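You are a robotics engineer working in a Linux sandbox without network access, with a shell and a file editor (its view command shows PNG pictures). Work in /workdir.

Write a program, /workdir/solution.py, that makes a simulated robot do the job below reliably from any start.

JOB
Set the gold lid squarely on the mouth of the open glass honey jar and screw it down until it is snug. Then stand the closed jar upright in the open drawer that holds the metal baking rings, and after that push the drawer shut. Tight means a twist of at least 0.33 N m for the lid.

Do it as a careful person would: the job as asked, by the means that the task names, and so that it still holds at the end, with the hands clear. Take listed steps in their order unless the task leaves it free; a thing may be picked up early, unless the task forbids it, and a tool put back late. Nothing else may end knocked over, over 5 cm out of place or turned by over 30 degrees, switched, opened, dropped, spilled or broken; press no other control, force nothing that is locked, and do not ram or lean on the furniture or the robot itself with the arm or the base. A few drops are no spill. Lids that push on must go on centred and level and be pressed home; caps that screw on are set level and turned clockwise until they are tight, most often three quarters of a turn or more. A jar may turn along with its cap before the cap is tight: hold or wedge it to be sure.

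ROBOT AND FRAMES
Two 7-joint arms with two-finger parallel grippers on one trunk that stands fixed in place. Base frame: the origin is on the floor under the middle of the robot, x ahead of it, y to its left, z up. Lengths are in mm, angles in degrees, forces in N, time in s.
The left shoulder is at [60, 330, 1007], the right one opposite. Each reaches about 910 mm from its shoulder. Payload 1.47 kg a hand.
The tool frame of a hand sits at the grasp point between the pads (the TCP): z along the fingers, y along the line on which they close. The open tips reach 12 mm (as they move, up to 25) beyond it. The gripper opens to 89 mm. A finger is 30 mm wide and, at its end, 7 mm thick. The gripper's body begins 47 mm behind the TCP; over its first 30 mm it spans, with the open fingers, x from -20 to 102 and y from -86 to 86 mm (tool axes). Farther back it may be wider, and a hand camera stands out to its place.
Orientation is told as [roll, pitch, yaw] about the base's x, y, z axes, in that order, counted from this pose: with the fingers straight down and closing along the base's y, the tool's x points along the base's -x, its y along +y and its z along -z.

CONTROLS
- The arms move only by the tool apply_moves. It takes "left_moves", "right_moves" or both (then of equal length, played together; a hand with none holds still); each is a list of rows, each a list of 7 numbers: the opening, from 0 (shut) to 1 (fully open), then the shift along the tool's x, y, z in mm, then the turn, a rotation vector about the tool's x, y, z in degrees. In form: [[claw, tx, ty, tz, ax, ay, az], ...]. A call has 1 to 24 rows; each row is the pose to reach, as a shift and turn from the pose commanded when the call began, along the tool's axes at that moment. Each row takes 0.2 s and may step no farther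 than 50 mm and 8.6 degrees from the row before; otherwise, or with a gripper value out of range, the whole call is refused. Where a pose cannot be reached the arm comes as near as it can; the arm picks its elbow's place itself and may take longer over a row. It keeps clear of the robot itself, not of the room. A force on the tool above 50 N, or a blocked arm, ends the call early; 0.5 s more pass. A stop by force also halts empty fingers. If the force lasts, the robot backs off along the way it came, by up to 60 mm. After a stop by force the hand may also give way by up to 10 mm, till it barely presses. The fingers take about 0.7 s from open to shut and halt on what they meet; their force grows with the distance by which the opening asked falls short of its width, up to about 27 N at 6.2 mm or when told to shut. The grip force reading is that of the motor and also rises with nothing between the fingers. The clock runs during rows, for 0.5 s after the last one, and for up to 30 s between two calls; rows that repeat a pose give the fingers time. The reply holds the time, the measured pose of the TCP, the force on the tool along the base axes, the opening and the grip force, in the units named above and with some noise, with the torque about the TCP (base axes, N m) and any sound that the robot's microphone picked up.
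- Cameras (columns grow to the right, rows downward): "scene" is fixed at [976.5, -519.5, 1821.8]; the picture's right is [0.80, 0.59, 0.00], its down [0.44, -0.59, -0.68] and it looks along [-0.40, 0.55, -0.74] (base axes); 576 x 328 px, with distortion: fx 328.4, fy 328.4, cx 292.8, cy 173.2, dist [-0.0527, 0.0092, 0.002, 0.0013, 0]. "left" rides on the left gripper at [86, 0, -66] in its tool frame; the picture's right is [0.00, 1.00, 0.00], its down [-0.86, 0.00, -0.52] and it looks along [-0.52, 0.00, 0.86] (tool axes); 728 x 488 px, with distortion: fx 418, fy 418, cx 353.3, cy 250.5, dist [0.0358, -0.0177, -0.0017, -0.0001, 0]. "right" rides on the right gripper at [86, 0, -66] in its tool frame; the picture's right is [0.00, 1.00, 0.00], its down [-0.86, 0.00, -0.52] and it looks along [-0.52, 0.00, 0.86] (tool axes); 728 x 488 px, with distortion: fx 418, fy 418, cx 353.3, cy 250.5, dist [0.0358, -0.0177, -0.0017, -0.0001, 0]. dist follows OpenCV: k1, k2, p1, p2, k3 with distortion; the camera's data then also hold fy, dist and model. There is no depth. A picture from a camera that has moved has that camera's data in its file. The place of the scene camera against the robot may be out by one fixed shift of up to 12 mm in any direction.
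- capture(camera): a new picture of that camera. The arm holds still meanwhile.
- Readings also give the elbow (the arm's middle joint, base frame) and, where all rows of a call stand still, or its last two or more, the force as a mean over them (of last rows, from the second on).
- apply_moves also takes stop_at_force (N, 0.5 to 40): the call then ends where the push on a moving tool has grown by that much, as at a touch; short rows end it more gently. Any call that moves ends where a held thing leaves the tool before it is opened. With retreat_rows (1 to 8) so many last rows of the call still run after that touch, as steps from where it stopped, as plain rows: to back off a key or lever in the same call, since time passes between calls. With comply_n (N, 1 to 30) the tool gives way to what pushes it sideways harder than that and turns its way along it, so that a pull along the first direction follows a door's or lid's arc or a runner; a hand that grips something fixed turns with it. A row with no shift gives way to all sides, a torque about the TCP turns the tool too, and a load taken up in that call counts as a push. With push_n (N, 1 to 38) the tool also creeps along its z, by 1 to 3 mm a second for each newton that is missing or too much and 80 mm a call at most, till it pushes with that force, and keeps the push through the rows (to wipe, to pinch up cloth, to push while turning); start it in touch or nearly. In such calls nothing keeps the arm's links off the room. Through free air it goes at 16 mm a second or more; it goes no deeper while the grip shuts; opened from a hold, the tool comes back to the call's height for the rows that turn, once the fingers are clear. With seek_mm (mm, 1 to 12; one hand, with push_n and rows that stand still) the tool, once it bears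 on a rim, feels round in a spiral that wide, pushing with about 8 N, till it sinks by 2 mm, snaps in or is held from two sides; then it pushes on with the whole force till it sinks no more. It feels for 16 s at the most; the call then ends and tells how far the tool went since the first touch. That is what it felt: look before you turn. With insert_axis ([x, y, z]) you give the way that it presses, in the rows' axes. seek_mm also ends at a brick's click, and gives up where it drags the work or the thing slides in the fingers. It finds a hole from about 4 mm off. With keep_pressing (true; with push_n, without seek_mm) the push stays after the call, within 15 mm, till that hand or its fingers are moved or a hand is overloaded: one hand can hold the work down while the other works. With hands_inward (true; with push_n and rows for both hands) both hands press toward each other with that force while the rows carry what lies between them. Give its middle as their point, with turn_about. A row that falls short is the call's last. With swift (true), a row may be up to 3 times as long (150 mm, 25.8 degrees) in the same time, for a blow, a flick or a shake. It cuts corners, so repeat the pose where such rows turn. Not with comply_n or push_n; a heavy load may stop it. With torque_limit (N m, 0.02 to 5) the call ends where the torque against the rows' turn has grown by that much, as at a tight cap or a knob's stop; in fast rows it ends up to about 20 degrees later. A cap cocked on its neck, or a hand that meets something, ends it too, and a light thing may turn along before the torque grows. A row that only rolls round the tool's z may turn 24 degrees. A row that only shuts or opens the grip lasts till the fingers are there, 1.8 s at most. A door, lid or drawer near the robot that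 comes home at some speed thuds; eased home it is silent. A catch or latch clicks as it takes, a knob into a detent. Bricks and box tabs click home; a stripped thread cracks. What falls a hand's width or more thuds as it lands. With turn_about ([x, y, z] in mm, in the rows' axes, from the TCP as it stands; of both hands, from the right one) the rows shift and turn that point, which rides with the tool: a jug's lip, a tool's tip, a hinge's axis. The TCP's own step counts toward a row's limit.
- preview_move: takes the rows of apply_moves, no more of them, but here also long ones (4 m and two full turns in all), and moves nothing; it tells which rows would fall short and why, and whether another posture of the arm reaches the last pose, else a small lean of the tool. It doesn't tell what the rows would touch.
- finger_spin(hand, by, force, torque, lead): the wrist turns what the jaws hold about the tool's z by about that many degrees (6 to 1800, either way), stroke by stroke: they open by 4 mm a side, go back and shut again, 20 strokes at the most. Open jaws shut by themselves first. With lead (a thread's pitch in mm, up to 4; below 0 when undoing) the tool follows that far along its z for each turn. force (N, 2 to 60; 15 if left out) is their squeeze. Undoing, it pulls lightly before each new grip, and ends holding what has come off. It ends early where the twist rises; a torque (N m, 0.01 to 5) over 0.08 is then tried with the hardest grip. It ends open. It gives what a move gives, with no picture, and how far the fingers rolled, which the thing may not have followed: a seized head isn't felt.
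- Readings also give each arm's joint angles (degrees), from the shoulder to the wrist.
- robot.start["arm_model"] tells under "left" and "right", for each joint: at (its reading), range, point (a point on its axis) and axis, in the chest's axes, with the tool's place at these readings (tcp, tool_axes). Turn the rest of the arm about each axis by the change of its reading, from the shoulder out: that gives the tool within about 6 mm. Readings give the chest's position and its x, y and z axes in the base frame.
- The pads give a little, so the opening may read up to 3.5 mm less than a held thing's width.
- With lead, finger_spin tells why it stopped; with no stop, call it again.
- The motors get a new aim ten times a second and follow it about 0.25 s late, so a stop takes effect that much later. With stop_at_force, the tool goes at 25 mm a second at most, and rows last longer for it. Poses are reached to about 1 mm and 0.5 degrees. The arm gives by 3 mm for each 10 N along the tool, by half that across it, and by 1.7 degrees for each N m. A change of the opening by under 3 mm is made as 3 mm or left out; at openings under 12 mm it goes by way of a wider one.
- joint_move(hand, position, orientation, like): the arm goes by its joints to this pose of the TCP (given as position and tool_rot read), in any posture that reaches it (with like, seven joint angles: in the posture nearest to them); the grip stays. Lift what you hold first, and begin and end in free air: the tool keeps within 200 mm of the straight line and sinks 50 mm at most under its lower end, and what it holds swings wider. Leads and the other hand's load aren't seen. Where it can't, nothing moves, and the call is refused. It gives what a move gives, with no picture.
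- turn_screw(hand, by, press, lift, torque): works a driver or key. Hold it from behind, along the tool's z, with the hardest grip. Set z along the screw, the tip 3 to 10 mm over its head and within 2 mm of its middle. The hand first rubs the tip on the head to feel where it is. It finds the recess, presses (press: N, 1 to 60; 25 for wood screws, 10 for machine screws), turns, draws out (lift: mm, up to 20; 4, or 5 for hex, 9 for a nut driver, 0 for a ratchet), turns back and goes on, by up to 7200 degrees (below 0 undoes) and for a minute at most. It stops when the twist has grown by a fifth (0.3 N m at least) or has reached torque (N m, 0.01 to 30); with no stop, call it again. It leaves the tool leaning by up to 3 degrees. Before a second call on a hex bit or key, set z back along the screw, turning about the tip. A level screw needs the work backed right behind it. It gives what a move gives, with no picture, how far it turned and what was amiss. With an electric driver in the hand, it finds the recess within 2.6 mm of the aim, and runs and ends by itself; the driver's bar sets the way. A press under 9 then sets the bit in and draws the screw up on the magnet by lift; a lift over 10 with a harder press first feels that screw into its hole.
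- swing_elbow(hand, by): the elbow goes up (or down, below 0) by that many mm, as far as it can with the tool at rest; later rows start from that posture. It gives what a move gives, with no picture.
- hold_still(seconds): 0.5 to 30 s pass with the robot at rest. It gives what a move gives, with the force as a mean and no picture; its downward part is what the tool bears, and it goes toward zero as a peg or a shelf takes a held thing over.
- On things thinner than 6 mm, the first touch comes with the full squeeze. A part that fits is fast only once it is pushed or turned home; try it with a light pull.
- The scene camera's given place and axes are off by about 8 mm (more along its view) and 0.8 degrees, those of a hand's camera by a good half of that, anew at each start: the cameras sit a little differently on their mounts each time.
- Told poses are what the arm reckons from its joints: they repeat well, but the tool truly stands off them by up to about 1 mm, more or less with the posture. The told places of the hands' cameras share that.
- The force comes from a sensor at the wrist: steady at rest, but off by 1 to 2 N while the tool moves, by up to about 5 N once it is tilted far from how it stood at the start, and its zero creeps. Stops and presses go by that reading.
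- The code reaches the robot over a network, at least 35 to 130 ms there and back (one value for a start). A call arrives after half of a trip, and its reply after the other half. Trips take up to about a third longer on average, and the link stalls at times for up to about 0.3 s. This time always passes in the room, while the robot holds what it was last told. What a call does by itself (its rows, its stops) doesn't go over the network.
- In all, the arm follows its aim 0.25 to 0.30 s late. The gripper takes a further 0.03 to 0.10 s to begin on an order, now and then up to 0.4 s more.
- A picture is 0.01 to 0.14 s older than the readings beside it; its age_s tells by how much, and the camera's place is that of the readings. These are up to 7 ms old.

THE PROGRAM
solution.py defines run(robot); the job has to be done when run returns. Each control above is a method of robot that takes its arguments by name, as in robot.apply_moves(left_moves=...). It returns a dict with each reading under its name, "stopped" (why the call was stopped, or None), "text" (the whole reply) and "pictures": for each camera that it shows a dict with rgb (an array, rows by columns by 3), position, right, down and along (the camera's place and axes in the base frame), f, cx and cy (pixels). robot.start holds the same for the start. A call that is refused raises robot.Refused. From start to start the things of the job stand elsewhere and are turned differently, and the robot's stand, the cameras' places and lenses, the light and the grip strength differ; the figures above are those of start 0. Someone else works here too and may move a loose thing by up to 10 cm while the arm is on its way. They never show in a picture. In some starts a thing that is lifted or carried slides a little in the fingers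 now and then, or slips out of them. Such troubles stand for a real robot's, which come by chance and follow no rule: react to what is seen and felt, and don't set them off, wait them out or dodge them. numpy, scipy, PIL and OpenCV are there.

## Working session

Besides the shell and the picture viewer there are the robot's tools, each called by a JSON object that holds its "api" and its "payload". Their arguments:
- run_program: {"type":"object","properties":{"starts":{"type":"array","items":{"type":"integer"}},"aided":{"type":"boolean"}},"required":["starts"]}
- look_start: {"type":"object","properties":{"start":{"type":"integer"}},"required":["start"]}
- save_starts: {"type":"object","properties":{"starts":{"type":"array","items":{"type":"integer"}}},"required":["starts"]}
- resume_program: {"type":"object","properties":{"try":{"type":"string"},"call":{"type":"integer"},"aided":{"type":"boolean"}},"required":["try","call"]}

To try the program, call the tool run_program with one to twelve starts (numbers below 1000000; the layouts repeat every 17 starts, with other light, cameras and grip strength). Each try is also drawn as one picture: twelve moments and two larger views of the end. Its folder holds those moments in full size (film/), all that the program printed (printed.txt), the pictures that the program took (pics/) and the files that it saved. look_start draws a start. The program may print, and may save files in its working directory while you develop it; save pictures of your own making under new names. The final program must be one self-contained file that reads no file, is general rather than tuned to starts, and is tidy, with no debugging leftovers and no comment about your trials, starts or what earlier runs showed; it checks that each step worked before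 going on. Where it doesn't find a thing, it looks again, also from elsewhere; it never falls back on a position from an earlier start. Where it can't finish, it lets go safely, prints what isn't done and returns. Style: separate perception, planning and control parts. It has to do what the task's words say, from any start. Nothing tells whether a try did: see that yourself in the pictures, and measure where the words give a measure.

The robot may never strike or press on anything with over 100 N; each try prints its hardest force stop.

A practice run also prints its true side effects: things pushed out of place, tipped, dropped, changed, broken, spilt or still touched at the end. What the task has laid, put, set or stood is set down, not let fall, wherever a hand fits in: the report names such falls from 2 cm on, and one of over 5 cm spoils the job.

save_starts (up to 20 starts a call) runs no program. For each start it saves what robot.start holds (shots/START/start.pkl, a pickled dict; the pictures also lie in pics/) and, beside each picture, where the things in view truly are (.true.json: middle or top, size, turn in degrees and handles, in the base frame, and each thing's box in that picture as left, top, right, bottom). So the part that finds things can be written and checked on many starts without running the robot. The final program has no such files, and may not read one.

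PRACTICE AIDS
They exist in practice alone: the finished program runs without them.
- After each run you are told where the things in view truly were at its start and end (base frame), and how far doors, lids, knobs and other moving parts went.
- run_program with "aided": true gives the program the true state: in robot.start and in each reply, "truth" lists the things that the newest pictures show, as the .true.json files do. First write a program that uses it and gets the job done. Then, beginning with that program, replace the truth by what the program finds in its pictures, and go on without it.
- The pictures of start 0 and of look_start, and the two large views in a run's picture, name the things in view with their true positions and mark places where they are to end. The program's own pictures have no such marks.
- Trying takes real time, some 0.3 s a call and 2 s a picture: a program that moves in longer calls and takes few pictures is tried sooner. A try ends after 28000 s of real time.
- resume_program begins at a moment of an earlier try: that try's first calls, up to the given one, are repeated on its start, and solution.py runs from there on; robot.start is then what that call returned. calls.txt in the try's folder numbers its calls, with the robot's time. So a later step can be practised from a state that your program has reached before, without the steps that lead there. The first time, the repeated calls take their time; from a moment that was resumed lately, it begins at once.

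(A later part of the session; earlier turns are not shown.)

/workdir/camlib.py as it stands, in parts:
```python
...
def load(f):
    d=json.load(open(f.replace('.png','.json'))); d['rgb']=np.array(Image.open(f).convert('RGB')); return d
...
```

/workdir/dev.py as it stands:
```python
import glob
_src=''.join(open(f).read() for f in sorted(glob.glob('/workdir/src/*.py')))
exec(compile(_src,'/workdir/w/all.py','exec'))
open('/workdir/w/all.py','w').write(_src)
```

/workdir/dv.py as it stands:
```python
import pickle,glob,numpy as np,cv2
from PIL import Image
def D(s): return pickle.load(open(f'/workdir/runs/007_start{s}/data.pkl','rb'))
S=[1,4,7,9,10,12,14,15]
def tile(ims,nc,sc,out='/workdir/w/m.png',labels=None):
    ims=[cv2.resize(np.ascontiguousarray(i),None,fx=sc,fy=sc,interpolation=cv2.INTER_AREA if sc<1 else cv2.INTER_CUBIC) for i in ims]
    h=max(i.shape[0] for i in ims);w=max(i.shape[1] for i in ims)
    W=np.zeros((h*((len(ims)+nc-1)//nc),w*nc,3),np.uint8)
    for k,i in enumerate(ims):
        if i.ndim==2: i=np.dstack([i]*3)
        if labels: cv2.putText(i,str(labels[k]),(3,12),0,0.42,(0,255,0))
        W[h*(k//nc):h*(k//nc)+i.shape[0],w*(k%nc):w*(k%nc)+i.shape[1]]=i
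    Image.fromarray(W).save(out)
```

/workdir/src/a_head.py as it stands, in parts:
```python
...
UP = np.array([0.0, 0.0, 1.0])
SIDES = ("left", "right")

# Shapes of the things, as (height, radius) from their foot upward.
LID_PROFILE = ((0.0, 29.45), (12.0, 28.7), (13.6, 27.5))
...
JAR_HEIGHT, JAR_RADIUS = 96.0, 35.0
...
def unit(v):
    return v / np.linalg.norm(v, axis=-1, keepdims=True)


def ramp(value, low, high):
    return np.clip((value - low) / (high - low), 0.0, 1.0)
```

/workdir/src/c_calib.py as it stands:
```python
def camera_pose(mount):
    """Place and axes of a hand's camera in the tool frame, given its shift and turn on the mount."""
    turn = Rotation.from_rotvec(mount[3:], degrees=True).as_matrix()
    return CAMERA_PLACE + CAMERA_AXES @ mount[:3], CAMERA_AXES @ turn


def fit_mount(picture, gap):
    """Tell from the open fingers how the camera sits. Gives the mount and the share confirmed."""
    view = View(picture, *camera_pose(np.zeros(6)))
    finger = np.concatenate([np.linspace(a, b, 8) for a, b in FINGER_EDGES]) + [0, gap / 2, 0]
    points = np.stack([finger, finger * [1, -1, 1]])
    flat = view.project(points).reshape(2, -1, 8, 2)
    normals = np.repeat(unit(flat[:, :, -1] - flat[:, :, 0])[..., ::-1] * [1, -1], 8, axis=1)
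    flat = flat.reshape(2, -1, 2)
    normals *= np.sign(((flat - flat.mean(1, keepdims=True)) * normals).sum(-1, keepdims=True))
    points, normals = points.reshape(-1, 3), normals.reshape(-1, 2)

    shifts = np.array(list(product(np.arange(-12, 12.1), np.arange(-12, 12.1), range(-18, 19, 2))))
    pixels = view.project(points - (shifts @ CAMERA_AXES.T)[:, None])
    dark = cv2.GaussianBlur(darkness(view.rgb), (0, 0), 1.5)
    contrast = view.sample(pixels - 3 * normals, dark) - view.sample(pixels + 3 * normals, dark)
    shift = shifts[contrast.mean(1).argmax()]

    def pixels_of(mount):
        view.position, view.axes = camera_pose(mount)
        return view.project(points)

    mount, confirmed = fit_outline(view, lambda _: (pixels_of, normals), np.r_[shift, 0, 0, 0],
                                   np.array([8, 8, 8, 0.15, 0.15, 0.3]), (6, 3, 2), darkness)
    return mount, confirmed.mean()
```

View /workdir/w/m2.png

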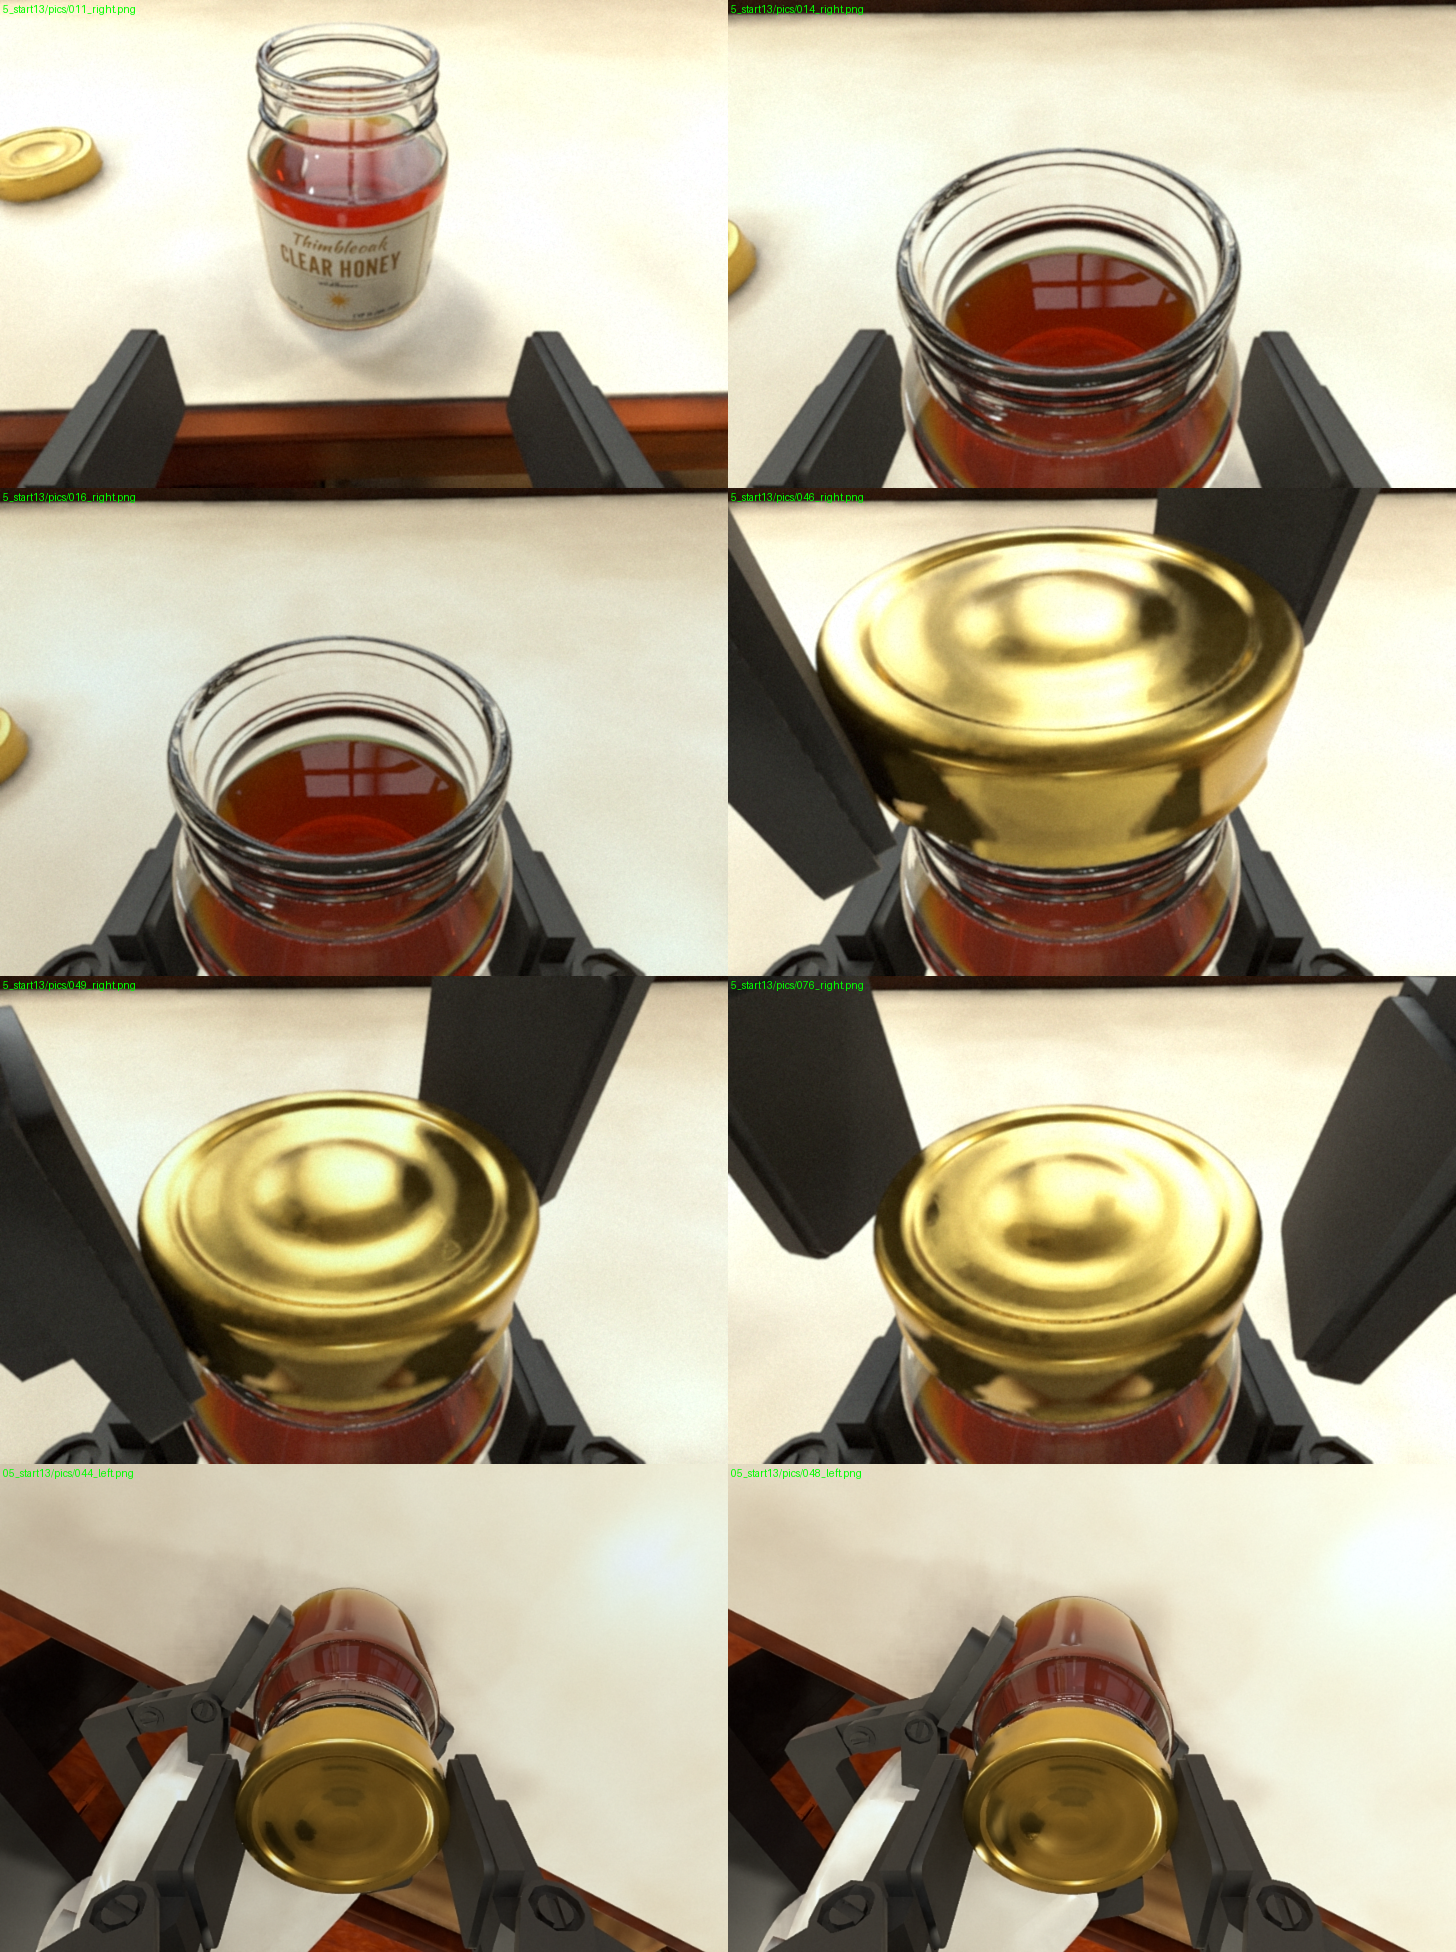

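```bash
cd /workdir && cat > src/b_percept.py <<'E'


# ------------------------------------------------------------------------------------------------
# Perception
# ------------------------------------------------------------------------------------------------

class View:
    """A picture together with the place and the lens of the camera that took it."""

    def __init__(self, picture, position=None, axes=None):
        self.rgb = balanced(cv2.GaussianBlur(np.asarray(picture["rgb"], np.float32), (0, 0), 0.7))
        self.position = np.array(picture["position"], float) if position is None else position
        told = np.column_stack([picture[key] for key in ("right", "down", "along")])
        self.axes = told if axes is None else axes
        self.focal = np.array([picture["f"], picture.get("fy", picture["f"])], float)
        self.centre = np.array([picture["cx"], picture["cy"]], float)
        self.dist = np.array(picture.get("dist", np.zeros(5)), float)
        self.size = np.array(self.rgb.shape[1::-1])

    def project(self, points):
        """Pixels of points; those behind the camera or far aside come out far off the picture."""
        local = (points - self.position) @ self.axes
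        x, y = np.moveaxis(local[..., :2] / np.maximum(local[..., 2:], 1.0), -1, 0)
        k1, k2, p1, p2, k3 = self.dist
        r2 = np.minimum(x * x + y * y, 2.0)
        gain = 1 + r2 * (k1 + r2 * (k2 + r2 * k3))
        near = r2 < 2.0
        u = x * gain + near * (2 * p1 * x * y + p2 * (r2 + 2 * x * x))
        v = y * gain + near * (2 * p2 * x * y + p1 * (r2 + 2 * y * y))
        return np.stack([u, v], -1) * self.focal + self.centre

    def rays(self, pixels):
        plain = (np.reshape(pixels, (-1, 1, 2)) - self.centre) / self.focal
        plain = cv2.undistortPoints(plain, np.eye(3), self.dist)[:, 0]
        return unit(np.column_stack([plain, np.ones(len(plain))]) @ self.axes.T)

    def on_level(self, rays, z):
        """Where rays from the camera meet the level plane at height z."""
        return self.position + rays * (z - self.position[2]) / np.minimum(rays[..., 2:], -0.02)

    def contains(self, pixels, margin=1):
        return np.all((pixels >= margin) & (pixels < self.size - 1 - margin), axis=-1)

    def sample(self, pixels, image=None):
        grid = np.clip(pixels, -5, self.size + 5).astype(np.float32)
        image = self.rgb if image is None else image
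        return cv2.remap(image, grid, None, cv2.INTER_LINEAR, borderMode=cv2.BORDER_REPLICATE)


def whiteness(rgb):
    """1 for the pale worktop, also in shade; 0 for what is dark or strongly coloured."""
    low, high = rgb.min(-1), rgb.max(-1)
    return ramp(low, 70, 105) * ramp(low / (high + 1), 0.5, 0.62)


def darkness(rgb):
    return 1 - ramp(rgb.min(-1), 80, 130)


def goldness(rgb):
    r, g, b = np.moveaxis(rgb, -1, 0)
    return ramp((g - b) / (g + 12), 0.18, 0.36) * ramp(g / (r + 1), 0.56, 0.68)


def redness(rgb):
    r, g, b = np.moveaxis(rgb, -1, 0)
    return ramp((r - np.maximum(g, b)) / (r + 12), 0.25, 0.42)


def balanced(rgb):
    """Take out the colour cast, so that the worktop comes out grey."""
    pixels = rgb[::4, ::4].reshape(-1, 3)
    pale = pixels[(whiteness(pixels) > 0.9) & (pixels.max(1) > 150)]
    unclipped = pale[pale.max(1) < 250]
    pale = unclipped if len(unclipped) > 150 else pale
    tint = np.median(pale / pale[:, :1], 0) if len(pale) > 150 else np.array([1.0, 0.93, 0.83])
    return rgb / tint.astype(np.float32)


def across(values, inside, outside):
    """Weighted means of the samples just inside and just outside each place on outward tracks."""
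    window = np.r_[np.full(6, inside), np.zeros(3), np.full(6, outside)][None] / 6
    return cv2.filter2D(values.astype(np.float32), -1, window, borderType=cv2.BORDER_REPLICATE)


def end_of(membership):
    """An edge detector for outward tracks: it responds where a region of one colour ends."""
    def detector(colours, slope):
        drop = across(membership(colours), 1, -1)
        return slope * drop * (drop > 0.3)
    return detector


def end_of_glass(colours, slope):
    """Responds to the outermost sharp edge that has the worktop behind it."""
    darkens = np.gradient(colours.sum(-1), axis=1) > 0
    sharp = (slope > 5) & darkens & (across(whiteness(colours), 0, 1) > 0.7)
    place = np.arange(sharp.shape[1])
    outermost = (sharp * place).max(1, keepdims=True)
    return slope * sharp * (place > outermost - 6)


def find_edges(view, pixels, normals, reach, detector):
    """Search along each outward normal. Gives the offsets of the edges and which were found."""
    steps = np.arange(-reach - 4, reach + 4.1, 0.5)
    tracks = pixels[:, None] + normals[:, None] * steps[:, None]
    colours = view.sample(tracks)
    slope = np.linalg.norm(np.gradient(colours, axis=1), axis=-1)
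    strength = detector(colours, slope) * view.contains(tracks, 3)
    best = strength[:, 8:-8].argmax(1) + 8
    rows = np.arange(len(pixels))[:, None]
    around = best[:, None] + np.arange(-3, 4)
    peak = slope[rows, around]
    weights = np.maximum(peak - 0.5 * peak.max(1, keepdims=True), 1e-6)
    return (weights * steps[around]).sum(1) / weights.sum(1), strength[rows[:, 0], best] > 1.5


def fit_outline(view, outline, guess, spread, reaches, detector):
    """Fit a model to the edges in a picture, searching less far in each round.

    outline(params) gives a function from params to the pixels of the model's outline, and the
    outward normals there. Returns the params and the share of the outline that edges confirm.
    """
    guess = params = np.array(guess, float)
    for reach in reaches:
        pixels_of, normals = outline(params)
        pixels = pixels_of(params)
        offsets, found = find_edges(view, pixels, normals, reach, detector)
        if found.sum() < 8:
            return params, 0.0
        edges = pixels + normals * offsets[:, None]

        def misses(p):
            return ((pixels_of(p) - edges) * normals).sum(1)

        def residuals(p):
            miss = misses(p)[found] / (0.2 * reach)
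            return np.r_[np.sign(miss) * np.sqrt(np.log1p(miss ** 2)), 0.5 * (p - guess) / spread]

        params = least_squares(residuals, params, method="lm", max_nfev=200).x
    return params, np.mean(found & (np.abs(misses(params)) < 0.5 * reaches[-1]))


def round_outline(view, profile):
    """Outline model of an upright round thing; params are its foot and its lean about x and y."""
    shape = np.concatenate([circle(radius, height, 120) for height, radius in profile])
    tangents = np.cross(UP, unit(shape * [1, 1, 0]))

    def pixels(points, p):
        lean = Rotation.from_rotvec([p[3], p[4], 0], degrees=True)
        return view.project(lean.apply(points) + p[:3])

    def outline(params):
        flat = pixels(shape, params)
        hull = cv2.convexHull(flat.astype(np.float32), returnPoints=False)[:, 0]
        along = unit(pixels(shape[hull] + 0.1 * tangents[hull], params) - flat[hull] + 1e-9)
        normals = along[:, ::-1] * [1, -1]
        normals *= np.sign(((flat[hull] - flat[hull].mean(0)) * normals).sum(1))[:, None]
        return (lambda p: pixels(shape[hull], p)), normals

    return outline
E
python3 - <<'E'
s=open('/workdir/src/c_calib.py').read()
s=s.replace('''    mount, confirmed = fit_outline(view, lambda _: (pixels_of, normals), np.r_[shift, 0, 0, 0],
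                                   np.array([8, 8, 8, 0.15, 0.15, 0.3]), (6, 3, 2), darkness)
    return mount, confirmed.mean()
''','''    return fit_outline(view, lambda _: (pixels_of, normals), np.r_[shift, 0, 0, 0],
                       np.array([8, 8, 8, 0.15, 0.15, 0.3]), (6, 3, 2), end_of(darkness))
''')
s='\n'+s
open('/workdir/src/c_calib.py','w').write(s)
s=open('/workdir/src/a_head.py').read()
s=s.rstrip('\n')+'''


def circle(radius, height, count):
    turn = np.linspace(0, 2 * np.pi, count, endpoint=False)
    return np.column_stack([radius * np.cos(turn), radius * np.sin(turn), np.full(count, height)])


def direction(heading):
    turn = np.radians(heading)
    return np.stack([np.cos(turn), np.sin(turn), np.zeros_like(turn)], -1)


def heading_of(v):
    return np.degrees(np.arctan2(v[..., 1], v[..., 0]))


def wrap(angle):
    return (angle + 180) % 360 - 180


def at_height(point, z):
    return point * [1, 1, 0] + UP * z
'''
s=s.replace('# Shapes of the things','''# The kitchen's furniture.
WORKTOP = 910.0
WORKTOP_DEPTH = 440.0

# Shapes of the things''')
open('/workdir/src/a_head.py','w').write(s)
E
cat > src/d_find.py <<'E'


@dataclass
class Counter:
    """The frame of the counter: inward from the front edge of its pale top, along it, and up."""
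    heading: float
    distance: float

    @property
    def axes(self):
        return np.column_stack([direction(self.heading), direction(self.heading + 90), UP])

    def local(self, points):
        return points @ self.axes - [self.distance, 0, 0]

    def world(self, points):
        return (np.asarray(points) + [self.distance, 0, 0]) @ self.axes.T

    def grid(self, inward, along, z):
        return self.world(np.stack(np.meshgrid(inward, along, [z], indexing="ij"), -1)[:, :, 0])


def edge_points(view):
    """Points where the pale worktop ends at wood, each with the way into the worktop."""
    white = whiteness(view.rgb)
    grey = np.clip(view.rgb.min(-1), 0, 255).astype(np.uint8)
    pixels = np.argwhere(cv2.Canny(grey, 60, 150, L2gradient=True))[:, ::-1].astype(float)[None]
    if pixels.size == 0:
        return np.zeros((0, 3)), np.zeros((0, 3))
    smooth = cv2.GaussianBlur(white, (0, 0), 2.5)
    uphill = unit(view.sample(pixels, np.dstack(np.gradient(smooth)[::-1])) + 1e-9)
    wood = np.max([redness(view.sample(pixels - step * uphill)) for step in (2, 4, 7)], 0)[0]
    points = view.on_level(view.rays(pixels), WORKTOP)
    tangents = view.on_level(view.rays(pixels + uphill[..., ::-1] * [1, -1]), WORKTOP) - points
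    inward = unit(np.cross(tangents, UP) + 1e-9)
    inward *= np.sign(((view.on_level(view.rays(pixels + uphill), WORKTOP) - points) * inward).sum(1))[:, None]
    behind = view.project(points + inward * np.array([15, 40, 90, 150, 220, 290])[:, None, None])
    pale = ((view.sample(behind, white) > 0.5) | ~view.contains(behind)).mean(0)
    keep = (wood > 0.5) & (pale > 0.8) & (np.linalg.norm(points[:, :2], axis=1) < 1150)
    return points[keep], inward[keep]


def find_counter(views):
    """Fit the worktop's front edge as the longest line that faces the robot, or give None."""
    points, inward = map(np.concatenate, zip(*map(edge_points, views)))
    best, inliers = 150, None
    for heading in range(-90, 91):
        facing = points[inward @ direction(heading) > 0.93]
        depth, along = (facing @ Counter(heading, 0).axes).T[:2]
        for distance in range(200, 900, 10):
            near = np.abs(depth - distance) < 15
            if near.sum() * 10 > best and len(np.unique(along[near] // 10)) * 10 > best:
                best, inliers = len(np.unique(along[near] // 10)) * 10, facing[near]
    if inliers is None:
        return None
    dx, dy, x, y = cv2.fitLine(inliers[:, :2].astype(np.float32), cv2.DIST_WELSCH, 2, 0.01, 0.001)[:, 0]
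    normal = np.array([dy, -dx, 0.0]) * np.sign(dy * x - dx * y)
    return Counter(heading_of(normal), normal @ [x, y, 0])
E
cat > t_e.py <<'E'
from dev import *
from dv import *
import json,time
np.set_printoptions(suppress=True,linewidth=200,precision=2)
def truth(s):
    th={}
    for c in ('scene','left','right'):
        for t in json.load(open(f'shots/{s}/pics/000_{c}.true.json'))['things']: th.setdefault(t['name'],t)
    return th
DD={0:(842,-84),1:(585,-505),2:(771,57),3:(842,-14),5:(913,-84)}
for k in(4,9,15,16):DD[k]=DD[0]
for k in(6,7,8,10,11,12,13,14):DD[k]=(771,-14)
def truecounter(s):
    s%=17; h=0 if s==1 else 45
    return Counter(h,direction(h)@[*DD[s],0]-56)
def start(s): return pickle.load(open(f'shots/{s}/start.pkl','rb'))
def calibrated(s):
    X=D(s); M={}
    try: return X,pickle.load(open(f'w/mount{s}.pkl','rb'))
    except FileNotFoundError: pass
    for side in SIDES: M[side]=max((fit_mount(x['pic'],x['gap']) for x in X if x['side']==side),key=lambda a:a[1])[0]
    pickle.dump(M,open(f'w/mount{s}.pkl','wb')); return X,M
def cview(x,M):
    p,A=camera_pose(M[x['side']]); return View(x['pic'],x['p']+x['R']@p,x['R']@A)
if __name__=='__main__':
  for s in range(17):
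    st=start(s); V=[View(st['pictures'][c]) for c in('scene','left','right')]; T=truecounter(s); out=[]
    for vs in (V,V[:1],V[1:2],V[2:]):
        t=time.time(); c=find_counter(vs)
        out.append('None' if c is None else f'{c.heading-T.heading:.1f} {c.local(T.world([0,T.local(np.array([*DD[s],0]))[1]+250,0]))[0]:.0f}')
    print(s,out,round(time.time()-t,2))
  for s in S:
    X,M=calibrated(s); T=truecounter(s); out=[]
    for x in X:
        if x['tag']=='drawer':
            c=find_counter([cview(x,M)])
            out.append('None' if c is None else f'{c.heading-T.heading:.2f} {c.local(T.world([0,T.local(np.array([*DD[s],0]))[1]+175,0]))[0]:.1f}')
    print(s,out)
E
python3 t_e.py
```

```text
0 ['-0.2 -1', '0.1 -2', '0.4 -9', '-1.5 2'] 0.11
1 ['-0.0 -6', '-0.9 -15', '0.3 -7', '0.1 -3'] 0.1
2 ['0.5 -8', '0.0 -24', '0.1 -5', '-0.1 -9'] 0.1
3 ['0.2 -2', '-0.1 -6', '0.1 4', '-0.5 -1'] 0.1
4 ['0.1 -0', '0.1 0', '0.2 -11', '-0.9 -14'] 0.11
5 ['0.1 -3', '-0.1 -21', '-0.4 2', '0.9 7'] 0.11
6 ['-0.3 -7', '-0.5 3', '-1.4 -1', '0.4 -3'] 0.1
7 ['0.3 4', '0.6 4', '0.1 -6', '0.4 5'] 0.11
8 ['-1.4 3', '-0.3 -2', '-1.3 1', '-0.2 1'] 0.11
9 ['-0.1 -2', '-0.3 -18', '-0.4 0', '0.0 -0'] 0.1
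10 ['0.1 -4', '-0.3 -10', '-0.2 -2', '-0.5 3'] 0.11
11 ['0.5 -6', '0.0 -14', '-0.1 -2', '-0.3 0'] 0.11
12 ['0.1 -10', '0.2 -8', '0.1 -10', '0.9 -3'] 0.11
13 ['-0.8 7', '0.3 19', '-0.2 4', '-0.5 -3'] 0.1
14 ['-0.8 4', '-0.3 -20', '-0.2 2', '-0.3 11'] 0.11
15 ['0.0 -6', '-0.7 -10', '0.3 -7', '-0.0 -5'] 0.11
16 ['-0.1 -3', '0.4 -10', '-0.8 3', '-0.3 7'] 0.11
1 ['-0.00 -6.6', '0.02 -6.2', 'None']
4 ['-0.09 -5.2', '-0.09 -4.7', '0.05 -4.1']
7 ['-0.05 -5.6', '-0.03 -5.5', 'None']
9 ['-0.17 -5.7', '-0.21 -5.0', '-0.07 -4.5']
10 ['-0.00 -7.5', '-0.02 -7.1', 'None']
12 ['0.09 -7.2', '-0.04 -7.2', 'None']
14 ['-0.23 -6.3', '-0.27 -5.7', 'None']
15 ['-0.02 -5.6', '-0.03 -5.3', 'None']
```

```bash
cd /workdir && sed -i 's/0\]-56)/0]-50)/' t_e.py && cat > t_d.py <<'E'
from t_e import *
def orth(v,C,u0,z,nr=(-260,40),ur=(-150,350),sc=1.6,grid=True):
    n=np.arange(nr[1],nr[0],-1/sc);u=np.arange(ur[1],ur[0],-1/sc)
    px=v.project(C.grid(n,u+u0,z)); im=np.clip(v.sample(px),0,255); im=(255*(im/255)**0.7).astype(np.uint8)
    im[~v.contains(px)]=0
    if grid:
        for g in range(-260,41,20):
            y=int((nr[1]-g)*sc)
            if 0<=y<im.shape[0]: im[y,::6]=(0,255,0); cv2.putText(im,str(g),(2,y-2),0,0.35,(0,255,255))
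        for g in range(-300,351,50):
            x=int((ur[1]-g)*sc)
            if 0<=x<im.shape[1]: im[::6,x]=(0,255,0); cv2.putText(im,str(g),(x+2,im.shape[0]-4),0,0.35,(0,255,255))
    return im
if __name__=='__main__':
    ims=[];lab=[]
    for s,k,z in((9,0,910),(9,1,910),(9,0,850),(9,1,850),(9,0,800),(9,1,800)):
        X,M=calibrated(s); T=truecounter(s); u0=T.local(np.array([*DD[s],0]))[1]
        x=[x for x in X if x['tag']=='drawer'][k]; v=cview(x,M); print(T.local(v.position)-[0,u0,0])
        ims.append(orth(v,T,u0,z)); lab.append(f'{s} {k} z{z}')
    tile(ims,2,1,labels=lab)
    ims=[];lab=[]
    for s in S:
        X,M=calibrated(s); T=truecounter(s); u0=T.local(np.array([*DD[s],0]))[1]
        x=[x for x in X if x['tag']=='drawer'][0]; v=cview(x,M)
        ims.append(orth(v,T,u0,764,sc=1.3,ur=(-300,350))); lab.append(f'{s}')
    tile(ims,2,1,labels=lab,out='w/m2.png')
E
python3 t_d.py
```

```text
[ -94.84  174.45 1289.53]
[ -94.91  174.35 1159.63]
[ -94.84  174.45 1289.53]
[ -94.91  174.35 1159.63]
[ -94.84  174.45 1289.53]
[ -94.91  174.35 1159.63]
```

View /workdir/w/m.png

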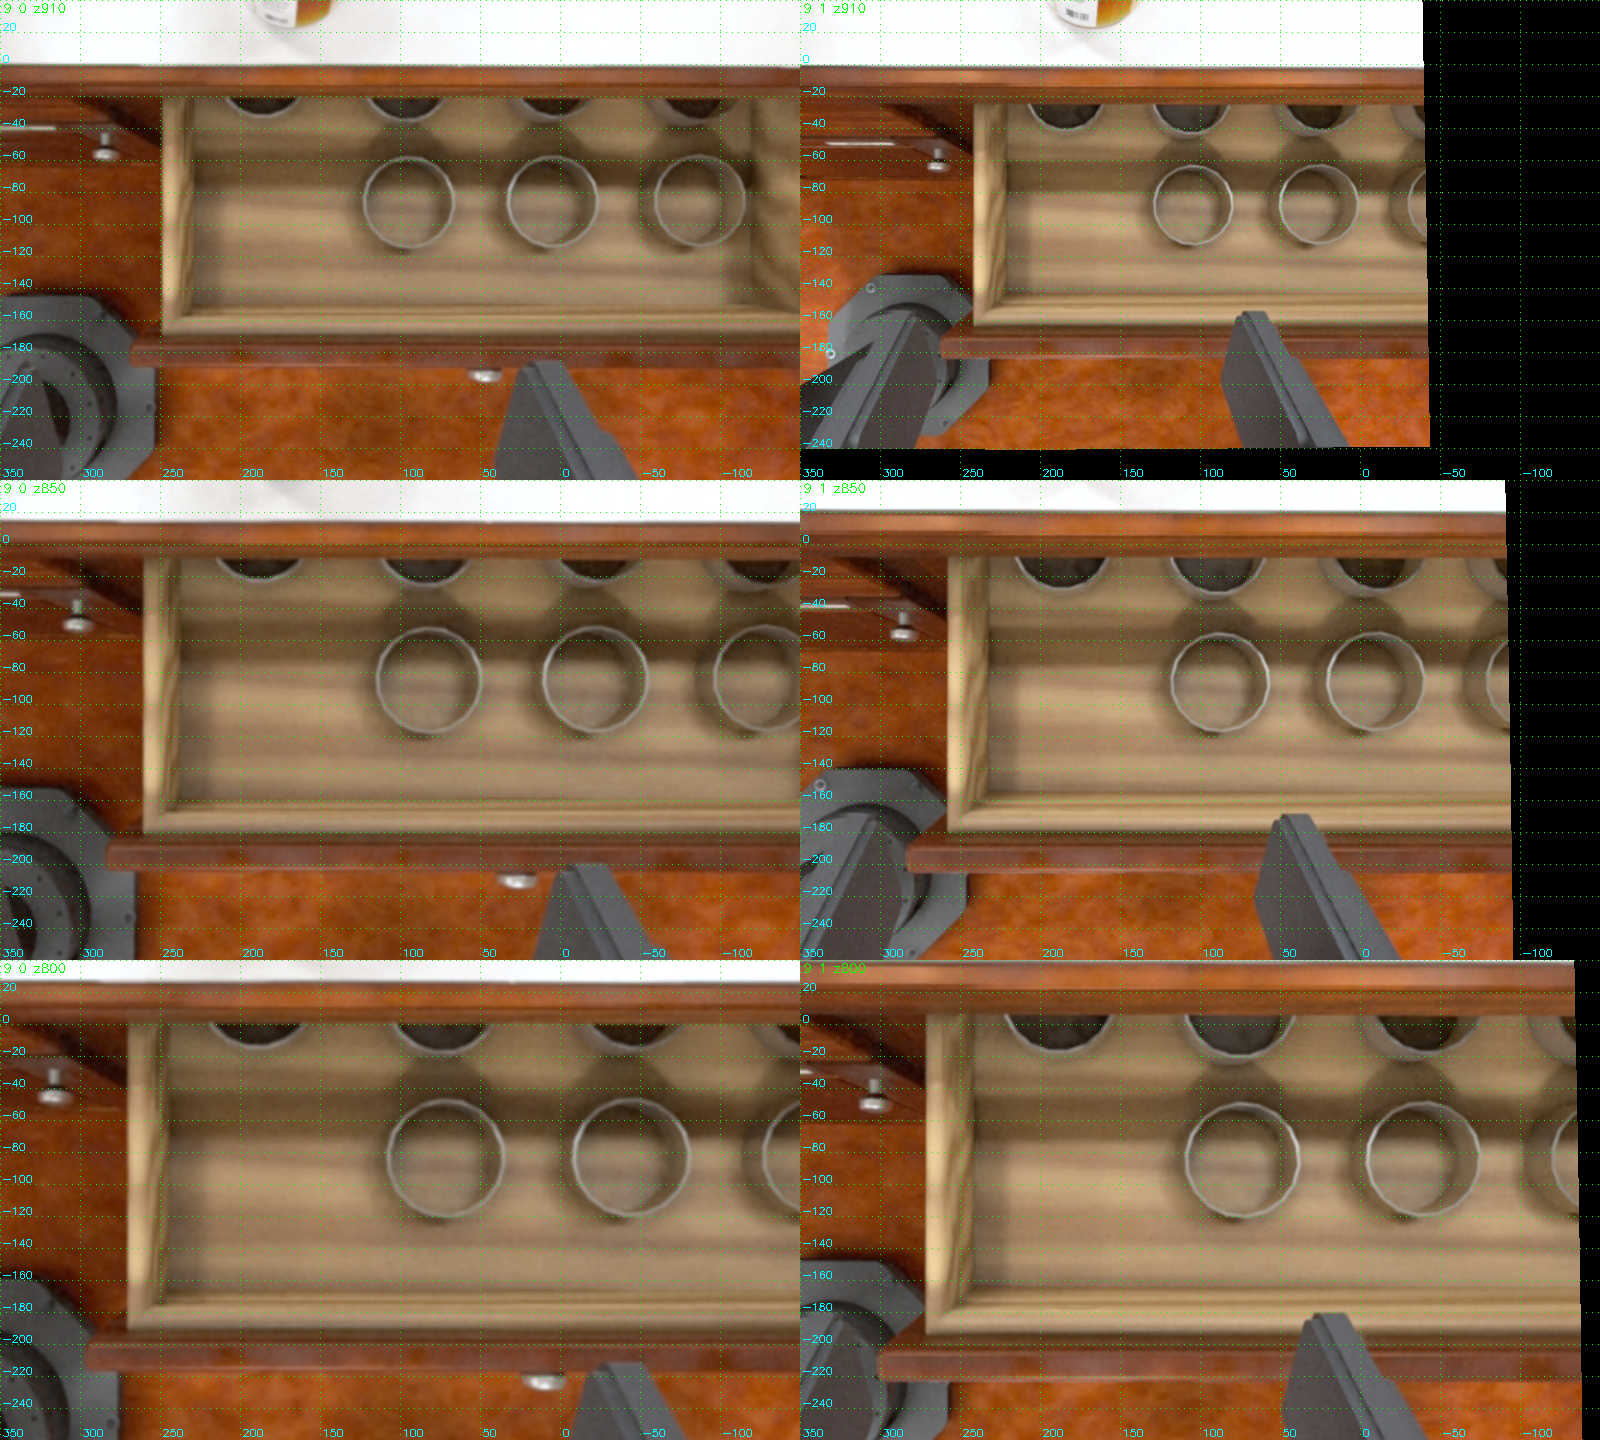

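View /workdir/w/m2.png

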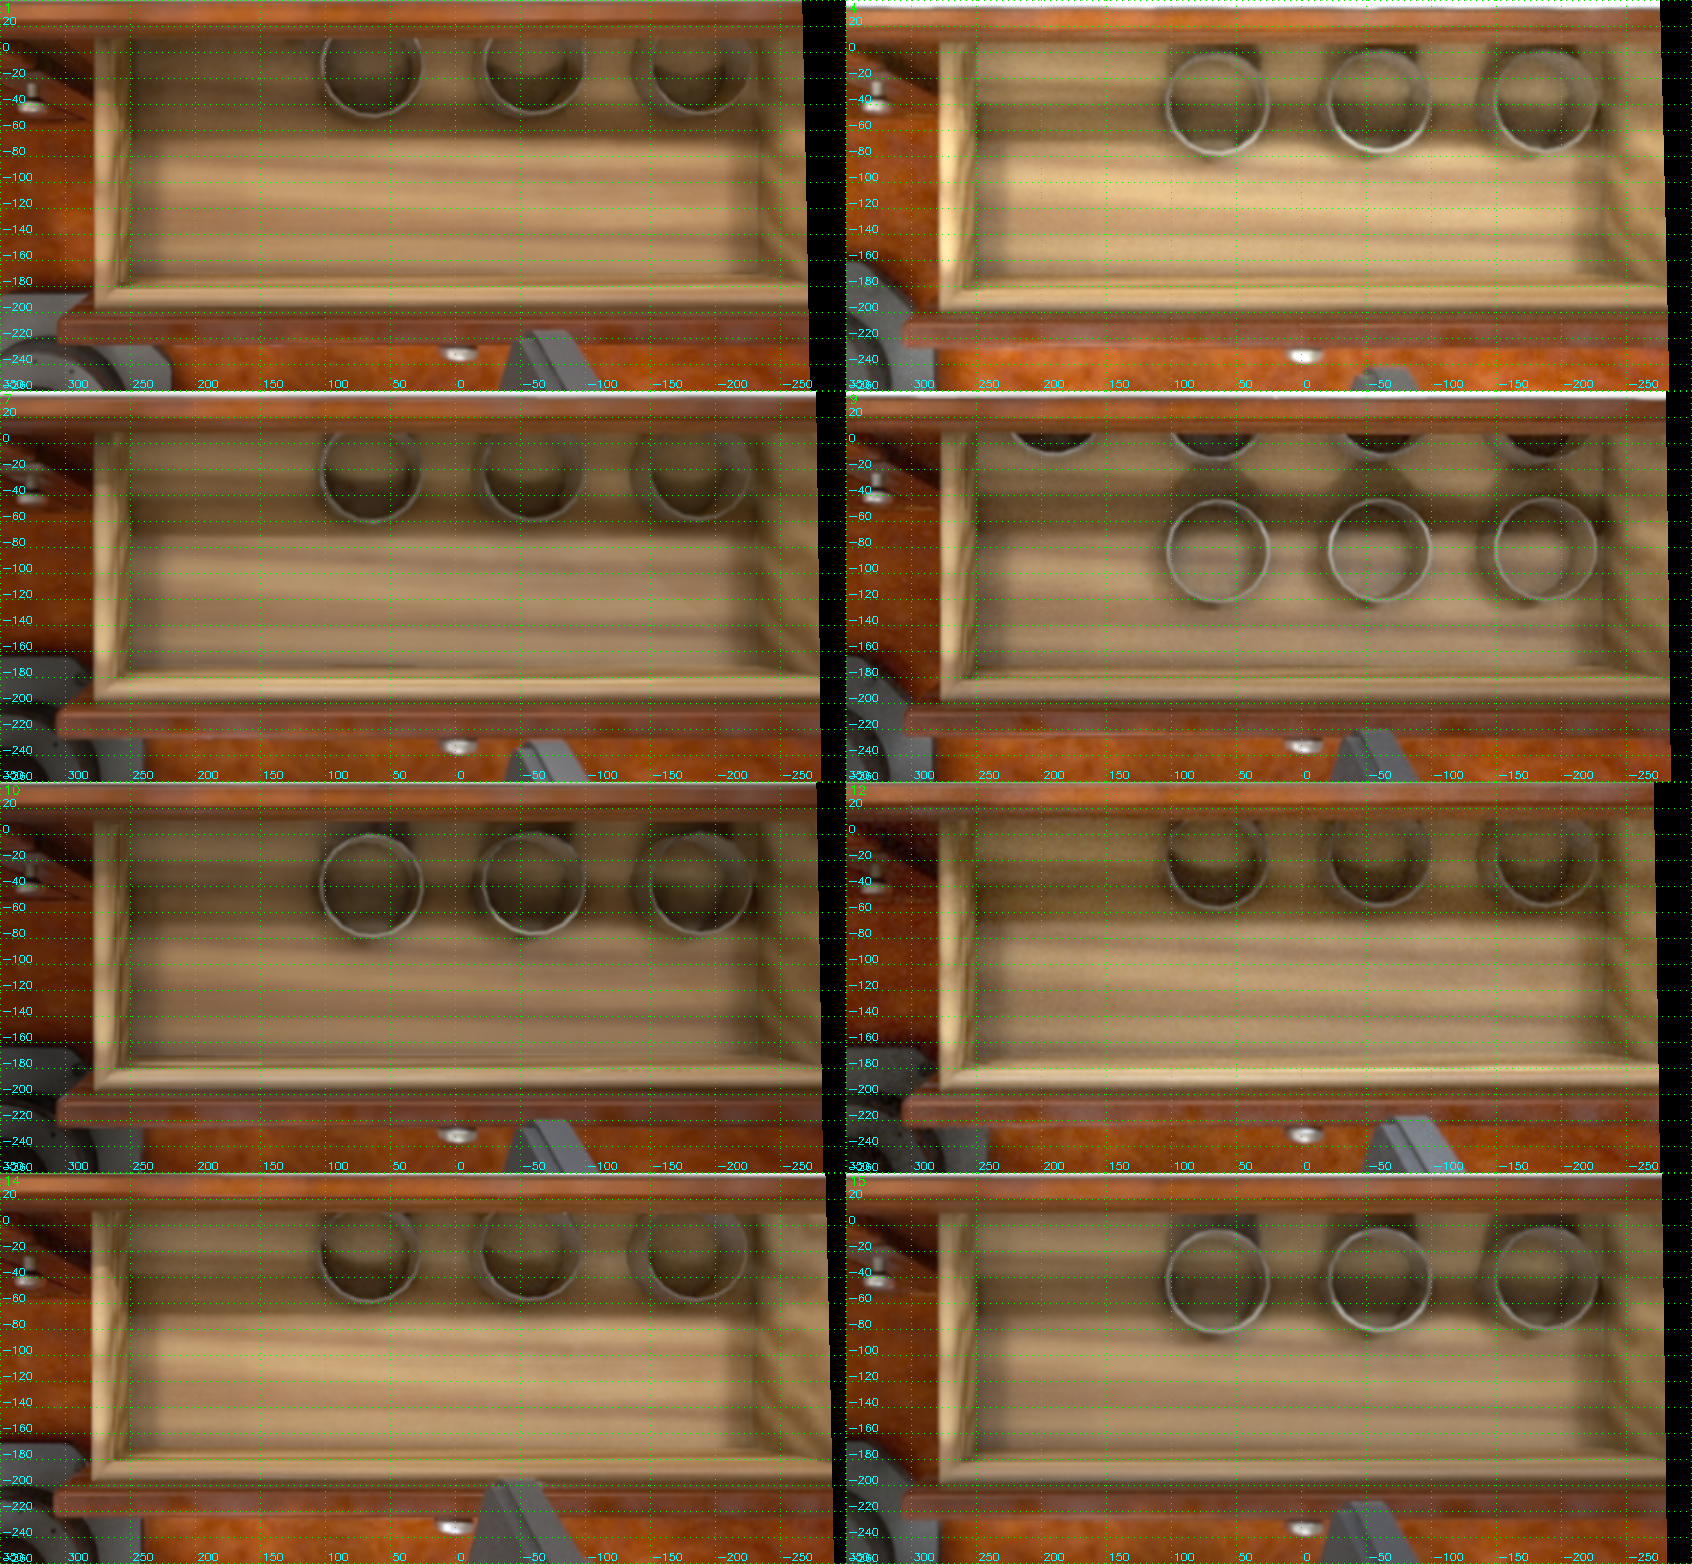

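```bash
cd /workdir && cat >> src/d_find.py <<'E'


@dataclass
class Drawer:
    """The open drawer in the counter's frame, with the bare places on its floor."""
    middle: float
    front: float
    places: np.ndarray
    room: np.ndarray


def drawer_wood(view, counter, inward, along):
    """A map of the pale wood of a drawer at the height of its rim, and of what the view covers."""
    pixels = view.project(counter.grid(inward, along, DRAWER_RIM))
    return tanness(view.sample(pixels)), view.contains(pixels)


def find_drawer(view, counter):
    """Find a pulled-out drawer with things in it in a view from above, or give None."""
    along = np.arange(-1300, 1300, 2.0)
    wood, seen = drawer_wood(view, counter, np.arange(-110, -30, 2.0), along)
    half = int(DRAWER_HALF_WIDTH / 2)
    shown = (2 * wood.mean(0) - 1) * seen.all(0)
    sides = np.convolve(shown, np.r_[-np.ones(15), np.ones(15), np.zeros(2 * half - 30),
                                     np.ones(15), -np.ones(15)] / 30, "same")
    body = np.convolve(shown, np.ones(2 * half), "same") / (2 * half)
    best = (sides * (body > 0.2)).argmax()
    if sides[best] < 0.6 or body[best] <= 0.2:
        return None
    middle = along[best] - 1

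    inward = np.arange(-420, -20, 1.0)
    wood, seen = drawer_wood(view, counter, inward, middle + np.arange(-240, 241, 4.0))
    share = (wood * seen).sum(1) / np.maximum(seen.sum(1), 1)
    front = inward[np.convolve(share, np.r_[-np.ones(10), np.ones(10)][::-1], "same").argmax()]

    inward = np.arange(front + DRAWER_WALL, 0, 2.0)
    along = middle + np.arange(DRAWER_WALL - DRAWER_HALF_WIDTH, DRAWER_HALF_WIDTH - DRAWER_WALL, 2.0)
    pixels = view.project(counter.grid(inward, along, DRAWER_FLOOR + 15))
    floor = cv2.GaussianBlur(np.log(view.sample(pixels) + 12), (0, 0), 0.9)
    things = np.abs(np.gradient(floor[..., 2], axis=1)) > 0.045
    bare = np.pad(~things & view.contains(pixels) & (tanness(np.exp(floor) - 12) > 0.3), 1)
    room = 2 * cv2.distanceTransform(bare.astype(np.uint8), cv2.DIST_L2, 5)[1:-1, 1:-1]
    places = counter.grid(inward, along, DRAWER_FLOOR)
    free = room[::5, ::5] > JAR_RADIUS + 10
    find_drawer.dbg=(things,bare,room,np.abs(np.gradient(floor[..., 2], axis=1)),view.sample(pixels))
    return Drawer(middle, front, places[::5, ::5][free], room[::5, ::5][free])
E
python3 - <<'E'
s=open('/workdir/src/a_head.py').read()
s=s.replace('WORKTOP_DEPTH = 440.0\n','''WORKTOP_DEPTH = 440.0
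DRAWER_FLOOR, DRAWER_RIM, PANEL_TOP = 739.0, 815.0, 852.0
DRAWER_HALF_WIDTH, DRAWER_WALL, PANEL_THICKNESS = 267.0, 14.0, 17.0
''')
open('/workdir/src/a_head.py','w').write(s)
s=open('/workdir/src/b_percept.py').read()
s=s.replace('def balanced(rgb):','''def tanness(rgb):
    r, g, b = np.moveaxis(rgb, -1, 0)
    return ramp(g / (r + 1), 0.56, 0.66) * ramp((r - b) / (r + 5), 0.1, 0.2)


def balanced(rgb):''')
open('/workdir/src/b_percept.py','w').write(s)
E
cat > t_d2.py <<'E'
from t_d import *
ims=[]
for s in S:
    X,M=calibrated(s); T=truecounter(s); u0=T.local(np.array([*DD[s],0]))[1]
    for k,x in enumerate([x for x in X if x['tag']=='drawer'][:2]):
        v=cview(x,M); C=find_counter([v]); d=find_drawer(v,C)
        if d is None: print(s,None); continue
        print(s,round(d.middle-C.local(np.array([*DD[s],0]))[1],1),d.front,len(d.places),d.room.max().round(), (T.local(d.places[d.room.argmax()])-[0,u0,0]))
        th,bare,room,g,rgb=find_drawer.dbg
        if k==0:
            f=lambda a:np.ascontiguousarray(a[::-1,::-1])
            ims+=[f(np.clip(rgb*1.5,0,255).astype(np.uint8)),f(np.clip(g*2000,0,255).astype(np.uint8)),f(np.dstack([~bare[1:-1,1:-1]*255,th*255,(room>45)*255]).astype(np.uint8))]
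tile(ims,3,2)
E
python3 t_d2.py
```

```text
1 2.0 -187.0 116 72.0 [-102.38  149.    739.  ]
1 2.2 -189.0 137 72.0 [-104.84  149.12  739.  ]
4 2.9 -188.0 47 63.0 [-104.82  160.16  739.  ]
4 2.9 -189.0 45 62.0 [-116.31  160.19  739.  ]
7 1.6 -187.0 110 68.0 [-103.4   148.77  739.  ]
7 1.8 -187.0 94 67.0 [-103.55  148.85  739.  ]
9 2.2 -187.0 12 54.0 [-63.3  169.52 739.  ]
9 1.8 -188.0 11 54.0 [-65.05 169.22 739.  ]
10 2.0 -187.0 43 62.0 [-111.55  159.05  739.  ]
10 1.9 -188.0 40 61.0 [-112.87  158.98  739.  ]
12 2.9 -187.0 86 62.0 [-111.72  129.64  739.  ]
12 None
14 1.9 -187.0 115 68.0 [-102.77  149.52  739.  ]
14 1.5 -187.0 116 69.0 [-103.38  149.27  739.  ]
15 1.6 -188.0 37 61.0 [-114.41  158.63  739.  ]
15 1.5 -189.0 37 61.0 [-115.66  158.56  739.  ]
```

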